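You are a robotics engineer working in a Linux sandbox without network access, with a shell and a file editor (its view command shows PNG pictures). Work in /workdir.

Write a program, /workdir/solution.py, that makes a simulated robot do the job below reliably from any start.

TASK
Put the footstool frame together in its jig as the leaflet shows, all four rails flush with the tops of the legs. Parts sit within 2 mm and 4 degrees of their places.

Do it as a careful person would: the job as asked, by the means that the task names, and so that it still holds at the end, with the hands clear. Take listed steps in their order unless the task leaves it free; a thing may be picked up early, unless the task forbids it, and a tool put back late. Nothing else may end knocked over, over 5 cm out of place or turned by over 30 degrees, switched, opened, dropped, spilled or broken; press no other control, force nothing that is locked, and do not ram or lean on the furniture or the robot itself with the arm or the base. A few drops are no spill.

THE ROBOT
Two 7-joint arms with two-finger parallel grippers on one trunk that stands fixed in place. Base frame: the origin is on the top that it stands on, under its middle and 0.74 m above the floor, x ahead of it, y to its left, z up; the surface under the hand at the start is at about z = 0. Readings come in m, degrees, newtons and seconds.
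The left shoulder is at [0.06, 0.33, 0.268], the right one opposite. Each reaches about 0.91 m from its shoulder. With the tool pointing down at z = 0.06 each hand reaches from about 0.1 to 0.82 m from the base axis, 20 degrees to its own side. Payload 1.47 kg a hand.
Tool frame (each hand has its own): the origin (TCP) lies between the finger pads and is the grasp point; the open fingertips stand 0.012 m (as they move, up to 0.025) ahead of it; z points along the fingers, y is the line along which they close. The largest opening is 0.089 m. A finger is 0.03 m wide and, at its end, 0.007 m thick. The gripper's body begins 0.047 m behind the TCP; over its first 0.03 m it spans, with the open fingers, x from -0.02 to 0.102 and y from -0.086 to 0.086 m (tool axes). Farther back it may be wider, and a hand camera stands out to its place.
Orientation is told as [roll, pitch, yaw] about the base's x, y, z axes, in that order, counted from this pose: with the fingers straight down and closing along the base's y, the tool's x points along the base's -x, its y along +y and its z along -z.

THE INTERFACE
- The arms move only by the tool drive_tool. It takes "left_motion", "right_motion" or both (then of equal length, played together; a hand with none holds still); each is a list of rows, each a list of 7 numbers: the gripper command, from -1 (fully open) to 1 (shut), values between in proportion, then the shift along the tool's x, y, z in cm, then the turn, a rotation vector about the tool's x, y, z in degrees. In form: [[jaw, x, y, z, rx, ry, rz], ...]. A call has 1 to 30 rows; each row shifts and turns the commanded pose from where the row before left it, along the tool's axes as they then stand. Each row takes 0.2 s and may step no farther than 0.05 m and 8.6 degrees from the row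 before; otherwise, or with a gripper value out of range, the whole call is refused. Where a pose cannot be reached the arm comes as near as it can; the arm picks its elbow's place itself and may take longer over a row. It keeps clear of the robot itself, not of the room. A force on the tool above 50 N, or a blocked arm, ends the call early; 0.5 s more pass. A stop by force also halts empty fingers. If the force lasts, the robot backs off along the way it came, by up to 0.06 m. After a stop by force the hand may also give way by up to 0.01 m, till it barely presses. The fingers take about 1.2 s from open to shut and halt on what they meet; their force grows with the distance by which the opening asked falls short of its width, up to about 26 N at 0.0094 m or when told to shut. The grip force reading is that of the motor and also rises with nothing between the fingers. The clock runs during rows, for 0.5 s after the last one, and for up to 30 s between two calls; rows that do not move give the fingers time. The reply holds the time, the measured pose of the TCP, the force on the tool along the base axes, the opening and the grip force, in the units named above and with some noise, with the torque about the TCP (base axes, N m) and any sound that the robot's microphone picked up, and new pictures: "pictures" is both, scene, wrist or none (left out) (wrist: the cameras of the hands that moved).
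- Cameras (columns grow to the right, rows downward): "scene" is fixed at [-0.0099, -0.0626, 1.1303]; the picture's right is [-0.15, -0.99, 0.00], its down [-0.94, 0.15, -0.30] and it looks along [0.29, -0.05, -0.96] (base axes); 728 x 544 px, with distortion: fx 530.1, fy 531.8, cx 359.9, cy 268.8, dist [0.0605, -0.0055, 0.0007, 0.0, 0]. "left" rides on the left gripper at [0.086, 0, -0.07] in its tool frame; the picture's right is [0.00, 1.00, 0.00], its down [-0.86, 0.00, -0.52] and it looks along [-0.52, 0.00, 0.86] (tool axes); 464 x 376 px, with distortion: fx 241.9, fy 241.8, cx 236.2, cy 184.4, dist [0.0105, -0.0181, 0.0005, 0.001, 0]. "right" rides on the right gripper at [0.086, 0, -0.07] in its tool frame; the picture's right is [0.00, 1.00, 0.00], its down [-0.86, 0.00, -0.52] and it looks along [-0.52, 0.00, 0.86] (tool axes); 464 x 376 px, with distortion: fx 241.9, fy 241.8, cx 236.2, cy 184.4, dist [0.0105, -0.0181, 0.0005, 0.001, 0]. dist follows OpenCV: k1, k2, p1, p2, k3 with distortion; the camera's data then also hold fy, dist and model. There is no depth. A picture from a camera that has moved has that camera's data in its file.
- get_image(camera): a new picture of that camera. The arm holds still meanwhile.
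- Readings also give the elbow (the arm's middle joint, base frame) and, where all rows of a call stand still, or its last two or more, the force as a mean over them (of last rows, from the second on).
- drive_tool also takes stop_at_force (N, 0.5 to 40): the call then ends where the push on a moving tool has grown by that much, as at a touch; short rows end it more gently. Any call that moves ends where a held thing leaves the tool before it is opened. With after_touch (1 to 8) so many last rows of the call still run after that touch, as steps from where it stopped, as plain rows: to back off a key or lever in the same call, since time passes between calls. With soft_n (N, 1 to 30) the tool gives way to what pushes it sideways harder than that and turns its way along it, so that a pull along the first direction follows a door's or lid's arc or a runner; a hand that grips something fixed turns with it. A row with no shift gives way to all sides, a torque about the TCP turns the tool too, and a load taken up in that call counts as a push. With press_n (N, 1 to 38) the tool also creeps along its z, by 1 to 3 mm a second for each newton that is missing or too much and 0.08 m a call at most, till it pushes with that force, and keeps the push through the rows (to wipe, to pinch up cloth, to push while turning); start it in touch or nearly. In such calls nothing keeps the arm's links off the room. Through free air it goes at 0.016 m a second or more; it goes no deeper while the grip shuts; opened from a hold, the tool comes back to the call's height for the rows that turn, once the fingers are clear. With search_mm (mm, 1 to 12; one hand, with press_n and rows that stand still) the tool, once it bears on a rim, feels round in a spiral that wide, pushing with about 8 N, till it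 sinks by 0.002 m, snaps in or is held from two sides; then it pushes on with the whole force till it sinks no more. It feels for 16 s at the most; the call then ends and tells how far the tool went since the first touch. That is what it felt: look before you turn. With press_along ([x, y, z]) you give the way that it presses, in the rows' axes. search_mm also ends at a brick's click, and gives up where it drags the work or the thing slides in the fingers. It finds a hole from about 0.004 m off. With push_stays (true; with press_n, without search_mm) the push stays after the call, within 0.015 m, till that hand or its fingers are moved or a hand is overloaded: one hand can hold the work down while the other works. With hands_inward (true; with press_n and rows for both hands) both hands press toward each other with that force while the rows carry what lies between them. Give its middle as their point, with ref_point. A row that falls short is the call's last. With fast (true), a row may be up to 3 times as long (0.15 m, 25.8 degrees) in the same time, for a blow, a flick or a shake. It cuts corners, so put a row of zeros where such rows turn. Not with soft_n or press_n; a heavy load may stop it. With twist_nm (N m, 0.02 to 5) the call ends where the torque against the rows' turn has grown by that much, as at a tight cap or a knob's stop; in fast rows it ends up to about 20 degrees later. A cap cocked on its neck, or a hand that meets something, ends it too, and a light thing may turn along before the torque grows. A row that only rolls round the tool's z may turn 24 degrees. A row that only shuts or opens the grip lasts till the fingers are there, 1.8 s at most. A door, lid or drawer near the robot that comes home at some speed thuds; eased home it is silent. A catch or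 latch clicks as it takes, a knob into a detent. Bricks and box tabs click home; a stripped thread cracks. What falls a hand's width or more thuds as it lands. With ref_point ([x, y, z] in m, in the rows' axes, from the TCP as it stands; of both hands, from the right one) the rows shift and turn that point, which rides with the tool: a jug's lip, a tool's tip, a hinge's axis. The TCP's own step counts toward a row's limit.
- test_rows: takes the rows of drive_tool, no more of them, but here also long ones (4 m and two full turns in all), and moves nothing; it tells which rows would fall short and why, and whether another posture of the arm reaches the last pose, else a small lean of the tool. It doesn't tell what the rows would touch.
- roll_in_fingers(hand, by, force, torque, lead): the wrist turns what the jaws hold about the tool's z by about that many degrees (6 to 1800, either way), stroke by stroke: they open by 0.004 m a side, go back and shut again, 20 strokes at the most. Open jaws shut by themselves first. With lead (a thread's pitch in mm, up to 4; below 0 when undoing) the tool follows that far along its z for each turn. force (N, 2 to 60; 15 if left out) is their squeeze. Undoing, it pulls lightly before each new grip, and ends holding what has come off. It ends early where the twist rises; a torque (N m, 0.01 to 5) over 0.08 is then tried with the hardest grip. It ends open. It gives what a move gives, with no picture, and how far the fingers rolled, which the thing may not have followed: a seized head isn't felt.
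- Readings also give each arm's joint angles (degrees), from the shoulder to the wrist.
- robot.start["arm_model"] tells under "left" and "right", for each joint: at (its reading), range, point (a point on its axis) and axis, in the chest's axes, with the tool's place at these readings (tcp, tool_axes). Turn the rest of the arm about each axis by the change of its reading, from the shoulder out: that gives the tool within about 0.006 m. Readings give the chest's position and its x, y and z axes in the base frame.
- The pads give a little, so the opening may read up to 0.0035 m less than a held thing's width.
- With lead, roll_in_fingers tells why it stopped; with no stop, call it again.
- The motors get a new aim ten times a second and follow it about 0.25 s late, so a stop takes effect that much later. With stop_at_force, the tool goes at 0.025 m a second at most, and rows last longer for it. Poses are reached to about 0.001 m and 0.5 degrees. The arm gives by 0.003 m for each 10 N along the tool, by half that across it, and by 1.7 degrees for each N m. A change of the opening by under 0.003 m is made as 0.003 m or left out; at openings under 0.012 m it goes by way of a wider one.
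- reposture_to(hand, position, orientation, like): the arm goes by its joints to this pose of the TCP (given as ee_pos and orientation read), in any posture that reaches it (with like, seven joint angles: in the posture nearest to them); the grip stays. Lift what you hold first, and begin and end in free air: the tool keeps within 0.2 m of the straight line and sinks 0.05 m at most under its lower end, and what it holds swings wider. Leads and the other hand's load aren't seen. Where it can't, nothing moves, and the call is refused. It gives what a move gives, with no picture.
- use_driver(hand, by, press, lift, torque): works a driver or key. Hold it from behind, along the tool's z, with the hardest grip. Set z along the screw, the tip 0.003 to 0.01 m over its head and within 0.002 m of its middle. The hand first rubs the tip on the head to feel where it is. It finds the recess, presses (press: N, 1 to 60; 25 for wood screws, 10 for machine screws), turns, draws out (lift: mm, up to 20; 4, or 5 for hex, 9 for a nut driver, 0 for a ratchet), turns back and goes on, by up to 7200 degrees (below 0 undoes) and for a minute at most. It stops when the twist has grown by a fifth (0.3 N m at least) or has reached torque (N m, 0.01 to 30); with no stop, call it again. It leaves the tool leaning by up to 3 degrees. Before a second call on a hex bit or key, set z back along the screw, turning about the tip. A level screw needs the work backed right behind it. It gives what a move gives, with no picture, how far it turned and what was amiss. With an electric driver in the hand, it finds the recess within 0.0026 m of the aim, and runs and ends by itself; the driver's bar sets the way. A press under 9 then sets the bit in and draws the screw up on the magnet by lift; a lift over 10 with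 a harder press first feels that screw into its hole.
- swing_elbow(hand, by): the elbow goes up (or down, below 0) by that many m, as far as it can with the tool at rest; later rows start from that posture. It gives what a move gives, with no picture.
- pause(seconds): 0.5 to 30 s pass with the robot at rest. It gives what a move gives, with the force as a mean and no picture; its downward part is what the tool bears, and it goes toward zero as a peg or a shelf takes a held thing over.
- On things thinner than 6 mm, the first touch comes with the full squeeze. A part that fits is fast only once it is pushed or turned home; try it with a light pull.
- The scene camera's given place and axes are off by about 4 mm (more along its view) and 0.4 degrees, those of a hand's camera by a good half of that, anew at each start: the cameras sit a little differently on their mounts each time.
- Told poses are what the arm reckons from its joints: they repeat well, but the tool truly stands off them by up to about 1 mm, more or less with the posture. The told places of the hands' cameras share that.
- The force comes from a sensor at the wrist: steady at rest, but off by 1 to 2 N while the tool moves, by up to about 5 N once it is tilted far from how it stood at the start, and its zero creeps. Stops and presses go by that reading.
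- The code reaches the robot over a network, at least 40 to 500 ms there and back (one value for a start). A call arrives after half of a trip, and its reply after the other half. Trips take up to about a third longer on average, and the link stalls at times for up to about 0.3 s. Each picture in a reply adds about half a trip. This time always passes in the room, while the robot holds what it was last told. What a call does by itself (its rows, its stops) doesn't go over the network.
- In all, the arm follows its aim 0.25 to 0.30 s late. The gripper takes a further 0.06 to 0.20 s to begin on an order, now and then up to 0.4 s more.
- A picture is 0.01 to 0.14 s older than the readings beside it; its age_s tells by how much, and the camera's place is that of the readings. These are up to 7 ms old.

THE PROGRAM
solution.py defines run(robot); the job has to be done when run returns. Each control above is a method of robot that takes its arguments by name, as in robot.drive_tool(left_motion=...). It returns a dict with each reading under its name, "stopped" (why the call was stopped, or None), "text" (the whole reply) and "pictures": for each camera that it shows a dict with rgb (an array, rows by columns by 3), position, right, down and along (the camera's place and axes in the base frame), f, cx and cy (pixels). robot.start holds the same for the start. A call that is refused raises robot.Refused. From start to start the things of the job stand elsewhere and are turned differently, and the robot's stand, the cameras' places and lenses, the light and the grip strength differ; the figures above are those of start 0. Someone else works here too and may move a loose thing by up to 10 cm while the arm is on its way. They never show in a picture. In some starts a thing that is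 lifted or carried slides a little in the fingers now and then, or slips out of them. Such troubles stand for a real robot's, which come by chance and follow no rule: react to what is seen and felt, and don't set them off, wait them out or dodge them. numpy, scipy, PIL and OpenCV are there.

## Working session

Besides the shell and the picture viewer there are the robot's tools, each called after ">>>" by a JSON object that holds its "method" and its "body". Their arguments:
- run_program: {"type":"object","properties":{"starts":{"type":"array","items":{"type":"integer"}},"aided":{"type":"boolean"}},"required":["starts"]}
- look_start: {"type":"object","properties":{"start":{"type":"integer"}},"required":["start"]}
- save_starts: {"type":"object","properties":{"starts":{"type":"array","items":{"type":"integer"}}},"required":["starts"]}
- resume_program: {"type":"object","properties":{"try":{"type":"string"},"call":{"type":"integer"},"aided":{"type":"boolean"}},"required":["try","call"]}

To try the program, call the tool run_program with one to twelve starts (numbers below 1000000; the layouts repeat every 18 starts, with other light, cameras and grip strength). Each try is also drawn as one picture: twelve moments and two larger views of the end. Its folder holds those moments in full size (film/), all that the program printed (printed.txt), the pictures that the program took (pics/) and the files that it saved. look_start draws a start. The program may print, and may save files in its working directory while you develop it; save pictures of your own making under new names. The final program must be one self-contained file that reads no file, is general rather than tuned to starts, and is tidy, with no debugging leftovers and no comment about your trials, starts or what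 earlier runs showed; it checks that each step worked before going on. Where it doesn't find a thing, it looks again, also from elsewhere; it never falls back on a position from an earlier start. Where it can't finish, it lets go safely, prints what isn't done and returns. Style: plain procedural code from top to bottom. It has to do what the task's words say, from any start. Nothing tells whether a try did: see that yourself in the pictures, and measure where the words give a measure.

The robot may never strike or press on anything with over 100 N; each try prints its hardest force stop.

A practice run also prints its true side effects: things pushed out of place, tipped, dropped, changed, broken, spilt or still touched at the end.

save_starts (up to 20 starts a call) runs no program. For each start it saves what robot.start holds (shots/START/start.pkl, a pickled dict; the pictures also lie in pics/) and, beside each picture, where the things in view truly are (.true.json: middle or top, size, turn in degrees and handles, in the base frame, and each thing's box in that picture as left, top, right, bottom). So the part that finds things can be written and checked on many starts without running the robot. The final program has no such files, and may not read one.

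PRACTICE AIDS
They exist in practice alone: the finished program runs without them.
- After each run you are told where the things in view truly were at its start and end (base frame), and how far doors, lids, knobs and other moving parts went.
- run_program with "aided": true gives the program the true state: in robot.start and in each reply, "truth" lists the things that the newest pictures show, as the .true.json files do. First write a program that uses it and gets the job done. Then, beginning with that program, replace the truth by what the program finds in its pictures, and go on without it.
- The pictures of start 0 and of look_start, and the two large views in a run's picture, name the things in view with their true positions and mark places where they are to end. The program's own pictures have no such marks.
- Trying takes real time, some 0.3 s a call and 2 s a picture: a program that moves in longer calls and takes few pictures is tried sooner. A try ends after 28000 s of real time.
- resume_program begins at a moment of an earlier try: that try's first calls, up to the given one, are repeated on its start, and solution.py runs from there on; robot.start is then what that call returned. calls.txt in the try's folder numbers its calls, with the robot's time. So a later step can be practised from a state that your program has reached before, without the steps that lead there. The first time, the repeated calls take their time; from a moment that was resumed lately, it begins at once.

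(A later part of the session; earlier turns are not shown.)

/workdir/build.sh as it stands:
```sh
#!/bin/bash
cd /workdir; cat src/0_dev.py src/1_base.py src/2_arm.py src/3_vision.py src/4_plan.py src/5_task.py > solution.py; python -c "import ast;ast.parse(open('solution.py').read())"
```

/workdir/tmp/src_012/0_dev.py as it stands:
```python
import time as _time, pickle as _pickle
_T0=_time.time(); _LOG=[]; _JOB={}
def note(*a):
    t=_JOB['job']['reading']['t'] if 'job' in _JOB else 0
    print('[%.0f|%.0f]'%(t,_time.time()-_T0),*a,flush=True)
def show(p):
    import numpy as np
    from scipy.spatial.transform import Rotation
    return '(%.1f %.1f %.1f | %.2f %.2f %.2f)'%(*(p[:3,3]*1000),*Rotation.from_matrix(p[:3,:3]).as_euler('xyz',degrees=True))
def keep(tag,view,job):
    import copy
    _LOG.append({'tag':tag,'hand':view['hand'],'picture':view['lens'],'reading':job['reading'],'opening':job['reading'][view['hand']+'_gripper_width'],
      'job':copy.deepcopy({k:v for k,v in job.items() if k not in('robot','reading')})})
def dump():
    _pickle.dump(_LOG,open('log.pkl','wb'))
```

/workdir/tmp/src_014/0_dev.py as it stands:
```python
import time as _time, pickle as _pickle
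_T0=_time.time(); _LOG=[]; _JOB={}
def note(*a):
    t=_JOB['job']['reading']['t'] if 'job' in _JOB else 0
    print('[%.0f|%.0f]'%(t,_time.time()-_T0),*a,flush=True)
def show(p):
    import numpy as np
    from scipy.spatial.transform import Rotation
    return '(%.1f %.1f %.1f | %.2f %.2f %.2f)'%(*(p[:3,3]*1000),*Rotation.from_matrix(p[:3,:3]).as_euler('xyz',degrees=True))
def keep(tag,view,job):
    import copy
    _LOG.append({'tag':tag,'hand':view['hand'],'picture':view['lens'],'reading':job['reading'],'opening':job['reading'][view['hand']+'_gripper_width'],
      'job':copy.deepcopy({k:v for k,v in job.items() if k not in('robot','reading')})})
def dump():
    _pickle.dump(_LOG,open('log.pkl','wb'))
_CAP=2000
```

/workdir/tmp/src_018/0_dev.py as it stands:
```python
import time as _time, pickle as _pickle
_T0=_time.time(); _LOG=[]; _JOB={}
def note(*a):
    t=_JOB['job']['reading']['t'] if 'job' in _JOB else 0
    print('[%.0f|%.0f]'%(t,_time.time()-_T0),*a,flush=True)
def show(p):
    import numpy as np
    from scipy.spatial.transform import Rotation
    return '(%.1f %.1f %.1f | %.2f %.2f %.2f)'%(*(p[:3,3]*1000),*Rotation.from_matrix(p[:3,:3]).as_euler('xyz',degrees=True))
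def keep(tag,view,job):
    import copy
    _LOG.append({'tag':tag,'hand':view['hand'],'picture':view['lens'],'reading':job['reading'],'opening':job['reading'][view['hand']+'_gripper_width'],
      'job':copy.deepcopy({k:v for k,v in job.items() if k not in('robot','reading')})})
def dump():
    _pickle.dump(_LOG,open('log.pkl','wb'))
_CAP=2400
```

>>> {"method": "resume_program", "body": {"try": "020_start222", "call": 387, "aided": true}}

```text
start 222: the program ran to its end; ended at 570 s after 12 calls; force stops 0; side effects: none; picture: runs/021_start222/film.png
truly, at the start (base frame, m): slotted leg middle [0.361, 0.348, 0.075], turned -176.0 degrees; slotted leg middle [0.499, 0.4, 0.075], turned -136.0 degrees; slotted leg middle [0.301, 0.223, 0.075], turned 82.0 degrees; slotted leg middle [0.085, 0.15, 0.075], turned 39.0 degrees; long oak rail middle [0.349, -0.181, 0.018], turned -172.0 degrees; short walnut rail middle [0.227, -0.25, 0.018], turned -3.0 degrees; long oak rail middle [0.336, -0.437, 0.018], turned -6.0 degrees; short walnut rail middle [0.303, -0.328, 0.018], turned 7.0 degrees; footstool leaflet middle [0.614, -0.028, 0.133], turned -93.0 degrees
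truly, at the end (base frame, m): slotted leg middle [0.405, 0.155, 0.087], turned -180.0 degrees; slotted leg middle [0.255, 0.155, 0.087], turned 90.0 degrees; slotted leg middle [0.405, -0.055, 0.087], turned 0.0 degrees; slotted leg middle [0.255, -0.055, 0.087], turned 0.0 degrees; long oak rail middle [0.255, 0.049, 0.144], turned -90.0 degrees; short walnut rail middle [0.33, 0.155, 0.144], turned 0.0 degrees; long oak rail middle [0.405, 0.05, 0.144], turned 90.0 degrees; short walnut rail middle [0.303, -0.328, 0.018], turned 7.0 degrees; footstool leaflet middle [0.614, -0.028, 0.133], turned -93.0 degrees
True True
[553] not arrived left [0.0049 0.1231] stopped in row 23 (left hand): the force on the tool changed by as much as was asked; the commanded pose now lies on the row's line, as far along as the tool got
[553] lower 45.0 -> 4.8 [0.4 0.2 0.8] [-0.04, 0.11, 0.0]
[564] not arrived left [0.0048 0.2846] stopped in row 23 (left hand): the force on the tool changed by as much as was asked; the commanded pose now lies on the row's line, as far along as the tool got
[564] lower 44.9 -> 4.7 [0.3 0.8 1.4] [-0.03, 0.09, 0.0]
[570] locate (-0.9 -1.0 1.1 | 0.01 -0.03 -0.09) 0.88 497
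[570] remeasure long (74.9 -0.7 143.9 | -0.14 -0.04 -90.07) 0.86 78
[570] remeasure leg (74.4 105.3 86.5 | 0.10 0.09 -0.07) 1.0 78
[570] remeasure short (-0.2 104.5 144.0 | 0.04 0.00 0.09) 0.83 74
[570] home? short 0.6 [-0.07 -0.   -0.  ]
[570] proud short 0.2
{'MOVE': 0, 'FAILED': 0, 'DROPPED': 0, 'PRESS': 0, 'TAP': 0, 'CAP': 0} 515
```

```bash
cd /workdir; ./build.sh; df -h /workdir | tail -1
```

```text
/dev/vda        252G  7.0G   75G   9% /
```

>>> {"method": "run_program", "body": {"starts": [228,229,230,231,232,234,235,236,237,238,239,251], "aided": true}}

```text
start 228: the program ran to its end; ended at 1373 s after 789 calls; force stops 0; side effects: none; picture: runs/022_start228/film.png
truly, at the start (base frame, m): slotted leg middle [0.208, 0.454, 0.075], turned -130.0 degrees; slotted leg middle [0.441, 0.558, 0.075], turned -37.0 degrees; slotted leg middle [0.232, 0.569, 0.075], turned -69.0 degrees; slotted leg middle [0.333, 0.577, 0.075], turned -113.0 degrees; long oak rail middle [0.253, 0.037, 0.018], turned -1.0 degrees; short walnut rail middle [0.298, -0.104, 0.018], turned -177.0 degrees; long oak rail middle [0.275, -0.037, 0.018], turned -8.0 degrees; short walnut rail middle [0.119, -0.161, 0.018], turned 13.0 degrees; footstool leaflet middle [0.609, 0.262, 0.133], turned -93.0 degrees
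truly, at the end (base frame, m): slotted leg middle [0.255, 0.145, 0.087], turned 90.0 degrees; slotted leg middle [0.405, 0.145, 0.087], turned 0.0 degrees; slotted leg middle [0.255, 0.355, 0.087], turned -90.0 degrees; slotted leg middle [0.405, 0.355, 0.087], turned -90.0 degrees; long oak rail middle [0.405, 0.251, 0.144], turned -90.0 degrees; short walnut rail middle [0.331, 0.356, 0.144], turned 180.0 degrees; long oak rail middle [0.255, 0.251, 0.144], turned 90.0 degrees; short walnut rail middle [0.33, 0.146, 0.144], turned 0.0 degrees; new spindle middle [0.295, -0.64, 0.075], turned -90.0 degrees; split spindle middle [0.345, -0.64, 0.075], turned -90.0 degrees; spindle holder middle [0.32, -0.64, 0.015], turned -90.0 degrees
The frame is together in its jig.
{'MOVE': 11, 'FAILED': 3, 'DROPPED': 3, 'PRESS': 0, 'TAP': 15, 'CAP': 0} 1741

start 229: the program ran to its end; ended at 759 s after 559 calls; force stops 0; side effects: none; picture: runs/022_start229/film.png
truly, at the start (base frame, m): slotted leg middle [0.51, 0.419, 0.075], turned 92.0 degrees; slotted leg middle [0.142, 0.097, 0.075], turned -56.0 degrees; slotted leg middle [0.198, 0.283, 0.075], turned -11.0 degrees; slotted leg middle [0.268, 0.498, 0.075], turned 72.0 degrees; long oak rail middle [0.191, -0.132, 0.018], turned -31.0 degrees; short walnut rail middle [0.423, -0.281, 0.018], turned 0.0 degrees; long oak rail middle [0.296, -0.24, 0.018], turned -179.0 degrees; short walnut rail middle [0.37, -0.358, 0.018], turned 5.0 degrees; footstool leaflet middle [0.584, -0.015, 0.133], turned -96.0 degrees
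truly, at the end (base frame, m): slotted leg middle [0.405, 0.155, 0.087], turned 90.0 degrees; slotted leg middle [0.405, -0.055, 0.087], turned -90.0 degrees; slotted leg middle [0.255, -0.055, 0.087], turned -90.0 degrees; slotted leg middle [0.255, 0.155, 0.087], turned -90.0 degrees; long oak rail middle [0.255, 0.05, 0.144], turned -90.0 degrees; short walnut rail middle [0.331, 0.155, 0.144], turned 0.0 degrees; long oak rail middle [0.405, 0.05, 0.144], turned -90.0 degrees; short walnut rail middle [0.33, -0.055, 0.144], turned 0.0 degrees
The frame is together in its jig.
{'MOVE': 8, 'FAILED': 0, 'DROPPED': 0, 'PRESS': 0, 'TAP': 24, 'CAP': 0} 1228

start 230: the program ran to its end; ended at 801 s after 545 calls; force stops 0; side effects: none; picture: runs/022_start230/film.png
truly, at the start (base frame, m): slotted leg middle [0.081, 0.192, 0.075], turned 77.0 degrees; slotted leg middle [0.426, 0.151, 0.075], turned -150.0 degrees; slotted leg middle [0.406, 0.238, 0.075], turned -91.0 degrees; slotted leg middle [0.321, 0.217, 0.075], turned -87.0 degrees; long oak rail middle [0.197, -0.235, 0.018], turned 174.0 degrees; short walnut rail middle [0.344, -0.358, 0.018], turned -7.0 degrees; long oak rail middle [0.383, -0.302, 0.018], turned -2.0 degrees; short walnut rail middle [0.362, -0.504, 0.018], turned 76.0 degrees; footstool leaflet middle [0.589, 0.078, 0.133], turned -90.0 degrees
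truly, at the end (base frame, m): slotted leg middle [0.255, 0.055, 0.087], turned 90.0 degrees; slotted leg middle [0.255, -0.155, 0.087], turned -180.0 degrees; slotted leg middle [0.405, -0.155, 0.087], turned -180.0 degrees; slotted leg middle [0.405, 0.055, 0.087], turned -90.0 degrees; long oak rail middle [0.405, -0.049, 0.144], turned 90.0 degrees; short walnut rail middle [0.33, 0.055, 0.144], turned 0.0 degrees; long oak rail middle [0.255, -0.05, 0.144], turned 90.0 degrees; short walnut rail middle [0.33, -0.155, 0.144], turned -180.0 degrees
The frame is together in its jig.
{'MOVE': 9, 'FAILED': 0, 'DROPPED': 0, 'PRESS': 0, 'TAP': 13, 'CAP': 0} 1179

start 231: the program ran to its end; ended at 776 s after 558 calls; force stops 0; side effects: none; picture: runs/022_start231/film.png
truly, at the start (base frame, m): slotted leg middle [0.358, 0.362, 0.075], turned 150.0 degrees; slotted leg middle [0.425, 0.383, 0.075], turned -94.0 degrees; slotted leg middle [0.151, 0.548, 0.075], turned 79.0 degrees; long oak rail middle [0.358, -0.05, 0.018], turned -168.0 degrees; short walnut rail middle [0.472, -0.196, 0.018], turned 6.0 degrees; long oak rail middle [0.383, -0.121, 0.018], turned -3.0 degrees; short walnut rail middle [0.196, -0.224, 0.018], turned -19.0 degrees; footstool leaflet middle [0.605, 0.23, 0.133], turned -94.0 degrees
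truly, at the end (base frame, m): slotted leg middle [0.255, 0.045, 0.087], turned -90.0 degrees; slotted leg middle [0.405, 0.255, 0.087], turned -180.0 degrees; slotted leg middle [0.405, 0.045, 0.087], turned -90.0 degrees; slotted leg middle [0.255, 0.255, 0.087], turned -90.0 degrees; long oak rail middle [0.255, 0.15, 0.144], turned -90.0 degrees; short walnut rail middle [0.33, 0.255, 0.144], turned 0.0 degrees; long oak rail middle [0.405, 0.15, 0.144], turned 90.0 degrees; short walnut rail middle [0.33, 0.045, 0.144], turned 0.0 degrees; new spindle middle [0.295, -0.74, 0.075], turned -90.0 degrees
The frame is together in its jig.
{'MOVE': 8, 'FAILED': 0, 'DROPPED': 0, 'PRESS': 0, 'TAP': 22, 'CAP': 0} 1249

start 232: the program ran to its end; ended at 1612 s after 899 calls; force stops 0; side effects: none; picture: runs/022_start232/film.png
truly, at the start (base frame, m): slotted leg middle [0.334, 0.276, 0.075], turned 173.0 degrees; slotted leg middle [0.252, 0.365, 0.075], turned 88.0 degrees; slotted leg middle [0.205, 0.298, 0.075], turned -120.0 degrees; slotted leg middle [0.419, 0.281, 0.075], turned 41.0 degrees; long oak rail middle [0.35, -0.14, 0.018], turned -1.0 degrees; short walnut rail middle [0.309, -0.262, 0.018], turned -10.0 degrees; long oak rail middle [0.357, -0.203, 0.018], turned 3.0 degrees; short walnut rail middle [0.431, -0.425, 0.018], turned 161.0 degrees; footstool leaflet middle [0.6, 0.167, 0.133], turned -95.0 degrees
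truly, at the end (base frame, m): slotted leg middle [0.255, -0.055, 0.087], turned 90.0 degrees; slotted leg middle [0.255, 0.155, 0.087], turned 0.0 degrees; slotted leg middle [0.405, 0.155, 0.087], turned -90.0 degrees; slotted leg middle [0.405, -0.055, 0.087], turned 90.0 degrees; long oak rail middle [0.405, 0.05, 0.144], turned 90.0 degrees; short walnut rail middle [0.331, 0.155, 0.144], turned 0.0 degrees; long oak rail middle [0.255, 0.051, 0.144], turned 90.0 degrees; short walnut rail middle [0.33, -0.055, 0.144], turned -180.0 degrees
The frame is together in its jig.
{'MOVE': 11, 'FAILED': 3, 'DROPPED': 2, 'PRESS': 0, 'TAP': 20, 'CAP': 0} 1997

start 234: the program ran to its end; ended at 1125 s after 753 calls; force stops 0; side effects: none; picture: runs/022_start234/film.png
truly, at the start (base frame, m): slotted leg middle [0.321, 0.193, 0.075], turned 25.0 degrees; slotted leg middle [0.153, 0.176, 0.075], turned -66.0 degrees; slotted leg middle [0.362, 0.371, 0.075], turned 124.0 degrees; slotted leg middle [0.237, 0.368, 0.075], turned -40.0 degrees; long oak rail middle [0.287, -0.263, 0.018], turned -2.0 degrees; short walnut rail middle [0.395, -0.315, 0.018], turned 171.0 degrees; long oak rail middle [0.36, -0.545, 0.018], turned 179.0 degrees; short walnut rail middle [0.249, -0.406, 0.018], turned -167.0 degrees; footstool leaflet middle [0.62, -0.015, 0.133], turned -86.0 degrees
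truly, at the end (base frame, m): slotted leg middle [0.405, -0.155, 0.087], turned 0.0 degrees; slotted leg middle [0.255, -0.155, 0.087], turned -90.0 degrees; slotted leg middle [0.405, 0.055, 0.087], turned 90.0 degrees; slotted leg middle [0.255, 0.055, 0.087], turned -180.0 degrees; long oak rail middle [0.255, -0.05, 0.144], turned 90.0 degrees; short walnut rail middle [0.33, -0.155, 0.144], turned 0.0 degrees; long oak rail middle [0.405, -0.05, 0.144], turned -90.0 degrees; short walnut rail middle [0.33, 0.055, 0.144], turned -180.0 degrees
The frame is together in its jig.
{'MOVE': 10, 'FAILED': 2, 'DROPPED': 2, 'PRESS': 0, 'TAP': 17, 'CAP': 0} 1601

start 235: the program ran to its end; ended at 840 s after 520 calls; force stops 0; side effects: none; picture: runs/022_start235/film.png
truly, at the start (base frame, m): slotted leg middle [0.237, 0.264, 0.075], turned 79.0 degrees; slotted leg middle [0.346, 0.295, 0.075], turned -44.0 degrees; slotted leg middle [0.344, 0.223, 0.075], turned 42.0 degrees; long oak rail middle [0.291, -0.182, 0.018], turned -3.0 degrees; short walnut rail middle [0.203, -0.464, 0.018], turned 28.0 degrees; long oak rail middle [0.47, -0.278, 0.018], turned 171.0 degrees; short walnut rail middle [0.288, -0.344, 0.018], turned 3.0 degrees; footstool leaflet middle [0.585, 0.058, 0.133], turned -86.0 degrees
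truly, at the end (base frame, m): slotted leg middle [0.405, 0.106, 0.087], turned 90.0 degrees; slotted leg middle [0.405, -0.105, 0.087], turned -180.0 degrees; slotted leg middle [0.255, 0.105, 0.087], turned 0.0 degrees; slotted leg middle [0.255, -0.105, 0.087], turned 0.0 degrees; long oak rail middle [0.405, 0.001, 0.144], turned 90.0 degrees; short walnut rail middle [0.33, -0.105, 0.144], turned 0.0 degrees; long oak rail middle [0.255, 0.0, 0.144], turned -90.0 degrees; short walnut rail middle [0.33, 0.106, 0.144], turned 0.0 degrees
The frame is together in its jig.
{'MOVE': 8, 'FAILED': 0, 'DROPPED': 0, 'PRESS': 0, 'TAP': 19, 'CAP': 0} 1231

start 236: the program ran to its end; ended at 1030 s after 708 calls; force stops 0; side effects: none; picture: runs/022_start236/film.png
truly, at the start (base frame, m): slotted leg middle [0.455, 0.193, 0.075], turned 87.0 degrees; slotted leg middle [0.255, 0.067, 0.075], turned -137.0 degrees; slotted leg middle [0.15, -0.077, 0.075], turned -45.0 degrees; slotted leg middle [0.09, 0.079, 0.075], turned 49.0 degrees; long oak rail middle [0.333, -0.342, 0.018], turned 0.0 degrees; short walnut rail middle [0.363, -0.473, 0.018], turned 7.0 degrees; long oak rail middle [0.338, -0.409, 0.018], turned -4.0 degrees; short walnut rail middle [0.352, -0.644, 0.018], turned 137.0 degrees; footstool leaflet middle [0.632, -0.036, 0.133], turned -91.0 degrees
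truly, at the end (base frame, m): slotted leg middle [0.405, -0.045, 0.087], turned 0.0 degrees; slotted leg middle [0.405, -0.255, 0.087], turned -180.0 degrees; slotted leg middle [0.255, -0.255, 0.087], turned -90.0 degrees; slotted leg middle [0.255, -0.045, 0.087], turned -90.0 degrees; long oak rail middle [0.405, -0.15, 0.144], turned 90.0 degrees; short walnut rail middle [0.33, -0.045, 0.144], turned -180.0 degrees; long oak rail middle [0.255, -0.15, 0.144], turned 90.0 degrees; short walnut rail middle [0.331, -0.255, 0.144], turned -180.0 degrees
The frame is together in its jig.
{'MOVE': 10, 'FAILED': 2, 'DROPPED': 2, 'PRESS': 0, 'TAP': 16, 'CAP': 0} 1436

start 237: the program ran to its end; ended at 911 s after 537 calls; force stops 0; side effects: none; picture: runs/022_start237/film.png
truly, at the start (base frame, m): slotted leg middle [0.405, 0.143, 0.075], turned 174.0 degrees; slotted leg middle [0.277, 0.217, 0.075], turned 91.0 degrees; slotted leg middle [0.106, 0.178, 0.075], turned -56.0 degrees; long oak rail middle [0.351, -0.374, 0.018], turned -5.0 degrees; short walnut rail middle [0.253, -0.451, 0.018], turned -7.0 degrees; long oak rail middle [0.318, -0.318, 0.018], turned -4.0 degrees; short walnut rail middle [0.501, -0.507, 0.018], turned 56.0 degrees; footstool leaflet middle [0.622, -0.135, 0.133], turned -86.0 degrees
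truly, at the end (base frame, m): slotted leg middle [0.405, -0.255, 0.087], turned 0.0 degrees; slotted leg middle [0.255, -0.255, 0.087], turned 90.0 degrees; slotted leg middle [0.405, -0.045, 0.087], turned 0.0 degrees; slotted leg middle [0.255, -0.045, 0.087], turned -90.0 degrees; long oak rail middle [0.406, -0.15, 0.144], turned 90.0 degrees; short walnut rail middle [0.331, -0.045, 0.144], turned 0.0 degrees; long oak rail middle [0.256, -0.15, 0.144], turned 90.0 degrees; short walnut rail middle [0.331, -0.255, 0.144], turned 0.0 degrees
The frame is together in its jig.
{'MOVE': 9, 'FAILED': 0, 'DROPPED': 0, 'PRESS': 0, 'TAP': 12, 'CAP': 0} 1252

start 238: the program ran to its end; ended at 2275 s after 1500 calls; force stops 0; side effects: none; picture: runs/022_start238/film.png
truly, at the start (base frame, m): slotted leg middle [0.244, 0.303, 0.075], turned 46.0 degrees; slotted leg middle [0.186, 0.087, 0.075], turned -78.0 degrees; slotted leg middle [0.419, 0.18, 0.075], turned -180.0 degrees; long oak rail middle [0.379, -0.235, 0.018], turned 1.0 degrees; short walnut rail middle [0.325, -0.295, 0.018], turned -170.0 degrees; long oak rail middle [0.217, -0.5, 0.018], turned 2.0 degrees; short walnut rail middle [0.327, -0.399, 0.018], turned 5.0 degrees; footstool leaflet middle [0.598, 0.028, 0.133], turned -89.0 degrees
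truly, at the end (base frame, m): slotted leg middle [0.255, 0.055, 0.087], turned 0.0 degrees; slotted leg middle [0.255, -0.155, 0.087], turned -90.0 degrees; slotted leg middle [0.405, -0.155, 0.087], turned -180.0 degrees; slotted leg middle [0.405, 0.055, 0.087], turned -180.0 degrees; long oak rail middle [0.256, -0.05, 0.144], turned 90.0 degrees; short walnut rail middle [0.33, 0.055, 0.144], turned 180.0 degrees; long oak rail middle [0.405, -0.05, 0.144], turned 90.0 degrees; short walnut rail middle [0.331, -0.155, 0.144], turned -180.0 degrees
The frame is together in its jig.
{'MOVE': 18, 'FAILED': 10, 'DROPPED': 8, 'PRESS': 0, 'TAP': 17, 'CAP': 0} 2724

start 239: the program ran to its end; ended at 1133 s after 654 calls; force stops 0; side effects: none; picture: runs/022_start239/film.png
truly, at the start (base frame, m): slotted leg middle [0.139, -0.029, 0.075], turned 173.0 degrees; slotted leg middle [0.319, 0.142, 0.075], turned 172.0 degrees; slotted leg middle [0.392, 0.214, 0.075], turned -175.0 degrees; slotted leg middle [0.413, 0.074, 0.075], turned -152.0 degrees; long oak rail middle [0.201, -0.217, 0.018], turned 89.0 degrees; short walnut rail middle [0.154, -0.552, 0.018], turned -83.0 degrees; long oak rail middle [0.384, -0.333, 0.018], turned -4.0 degrees; short walnut rail middle [0.372, -0.481, 0.018], turned -65.0 degrees; footstool leaflet middle [0.605, -0.088, 0.133], turned -87.0 degrees
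truly, at the end (base frame, m): slotted leg middle [0.255, -0.255, 0.087], turned 90.0 degrees; slotted leg middle [0.255, -0.045, 0.087], turned -180.0 degrees; slotted leg middle [0.405, -0.045, 0.087], turned -180.0 degrees; slotted leg middle [0.405, -0.255, 0.087], turned -180.0 degrees; long oak rail middle [0.255, -0.151, 0.144], turned -90.0 degrees; short walnut rail middle [0.33, -0.255, 0.144], turned 0.0 degrees; long oak rail middle [0.405, -0.149, 0.144], turned 90.0 degrees; short walnut rail middle [0.331, -0.045, 0.144], turned 0.0 degrees
The frame is together in its jig.
{'MOVE': 12, 'FAILED': 2, 'DROPPED': 0, 'PRESS': 0, 'TAP': 15, 'CAP': 0} 1533

start 251: the program ran to its end; ended at 853 s after 551 calls; force stops 0; side effects: none; picture: runs/022_start251/film.png
truly, at the start (base frame, m): slotted leg middle [0.303, 0.297, 0.075], turned -154.0 degrees; slotted leg middle [0.266, 0.173, 0.075], turned 143.0 degrees; slotted leg middle [0.21, 0.329, 0.075], turned 169.0 degrees; slotted leg middle [0.455, 0.235, 0.075], turned -52.0 degrees; long oak rail middle [0.103, -0.105, 0.018], turned -84.0 degrees; short walnut rail middle [0.16, -0.425, 0.006], turned -5.0 degrees; long oak rail middle [0.275, -0.297, 0.018], turned -15.0 degrees; short walnut rail middle [0.425, -0.442, 0.018], turned 51.0 degrees; footstool leaflet middle [0.602, -0.04, 0.133], turned -91.0 degrees
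truly, at the end (base frame, m): slotted leg middle [0.405, 0.055, 0.087], turned 180.0 degrees; slotted leg middle [0.405, -0.155, 0.087], turned 90.0 degrees; slotted leg middle [0.255, 0.055, 0.087], turned 90.0 degrees; slotted leg middle [0.255, -0.155, 0.087], turned -90.0 degrees; long oak rail middle [0.255, -0.05, 0.144], turned 90.0 degrees; short walnut rail middle [0.33, -0.155, 0.144], turned 180.0 degrees; long oak rail middle [0.405, -0.05, 0.144], turned 90.0 degrees; short walnut rail middle [0.33, 0.055, 0.144], turned 0.0 degrees
The frame is together in its jig.
{'MOVE': 8, 'FAILED': 0, 'DROPPED': 0, 'PRESS': 0, 'TAP': 13, 'CAP': 0} 1239
```

```bash
cd /workdir && ls && cat build.sh && wc -l src/*.py solution.py && cat src/0_dev.py
```

```text
build.sh
d1.py
d2.py
d3.py
d4.py
data.py
ed.py
f1.py
g1.py
g2.py
g3.py
g4.py
g5.py
g6.py
g7.py
g8.py
gd.py
gd2.py
gd3.py
h1.py
h2.py
h3.py
h4.py
kin.py
kin0.py
lib.py
lib0.py
m1.py
mkres.py
mont.py
mv.py
mv2.py
n.sh
p1.py
p2.py
pics
runs
s1.py
s2.py
s3.py
s4.py
scenes.py
shots
solution.py
src
start0
study.py
t1.py
taps.py
tmp
tr.py
tu.py
tv.py
v1.py
v2.py
v3.py
v4.py
v5.py
v6.py
#!/bin/bash
cd /workdir; cat src/0_dev.py src/1_base.py src/2_arm.py src/3_vision.py src/4_plan.py src/5_task.py > solution.py; python -c "import ast;ast.parse(open('solution.py').read())"
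    18 src/0_dev.py
   196 src/1_base.py
   423 src/2_arm.py
   475 src/3_vision.py
   254 src/4_plan.py
   553 src/5_task.py
    18 src/t_survey.py
  1919 solution.py
  3856 total
import time as _time, pickle as _pickle
_T0=_time.time(); _LOG=[]; _JOB={}; _NOTES=[]
def note(*a):
    t=_JOB['job']['reading']['t'] if 'job' in _JOB else 0
    _NOTES.append(' '.join(['[%.0f]'%t,*map(str,a)]))
    if 'job' not in _JOB: print(*a)
def show(p):
    import numpy as np
    from scipy.spatial.transform import Rotation
    return '(%.1f %.1f %.1f | %.2f %.2f %.2f)'%(*(p[:3,3]*1000),*Rotation.from_matrix(p[:3,:3]).as_euler('xyz',degrees=True))
def keep(tag,view,job,reply):
    import copy
    _LOG.append({'tag':tag,'hand':view['hand'],'picture':view['lens'],'reading':job['reading'],'opening':job['reading'][view['hand']+'_gripper_width'],
      'truth':reply.get('truth'),'job':copy.deepcopy({k:v for k,v in job.items() if k not in('robot','reading')})})
def dump():
    _pickle.dump(_LOG,open('log.pkl','wb'));open('notes.txt','w').write('\n'.join(_NOTES)+'\n')
    print({k:sum(k in n for n in _NOTES) for k in ('MOVE','FAILED','DROPPED','PRESS','TAP','CAP')},round(_time.time()-_T0))
_CAP=3300
```

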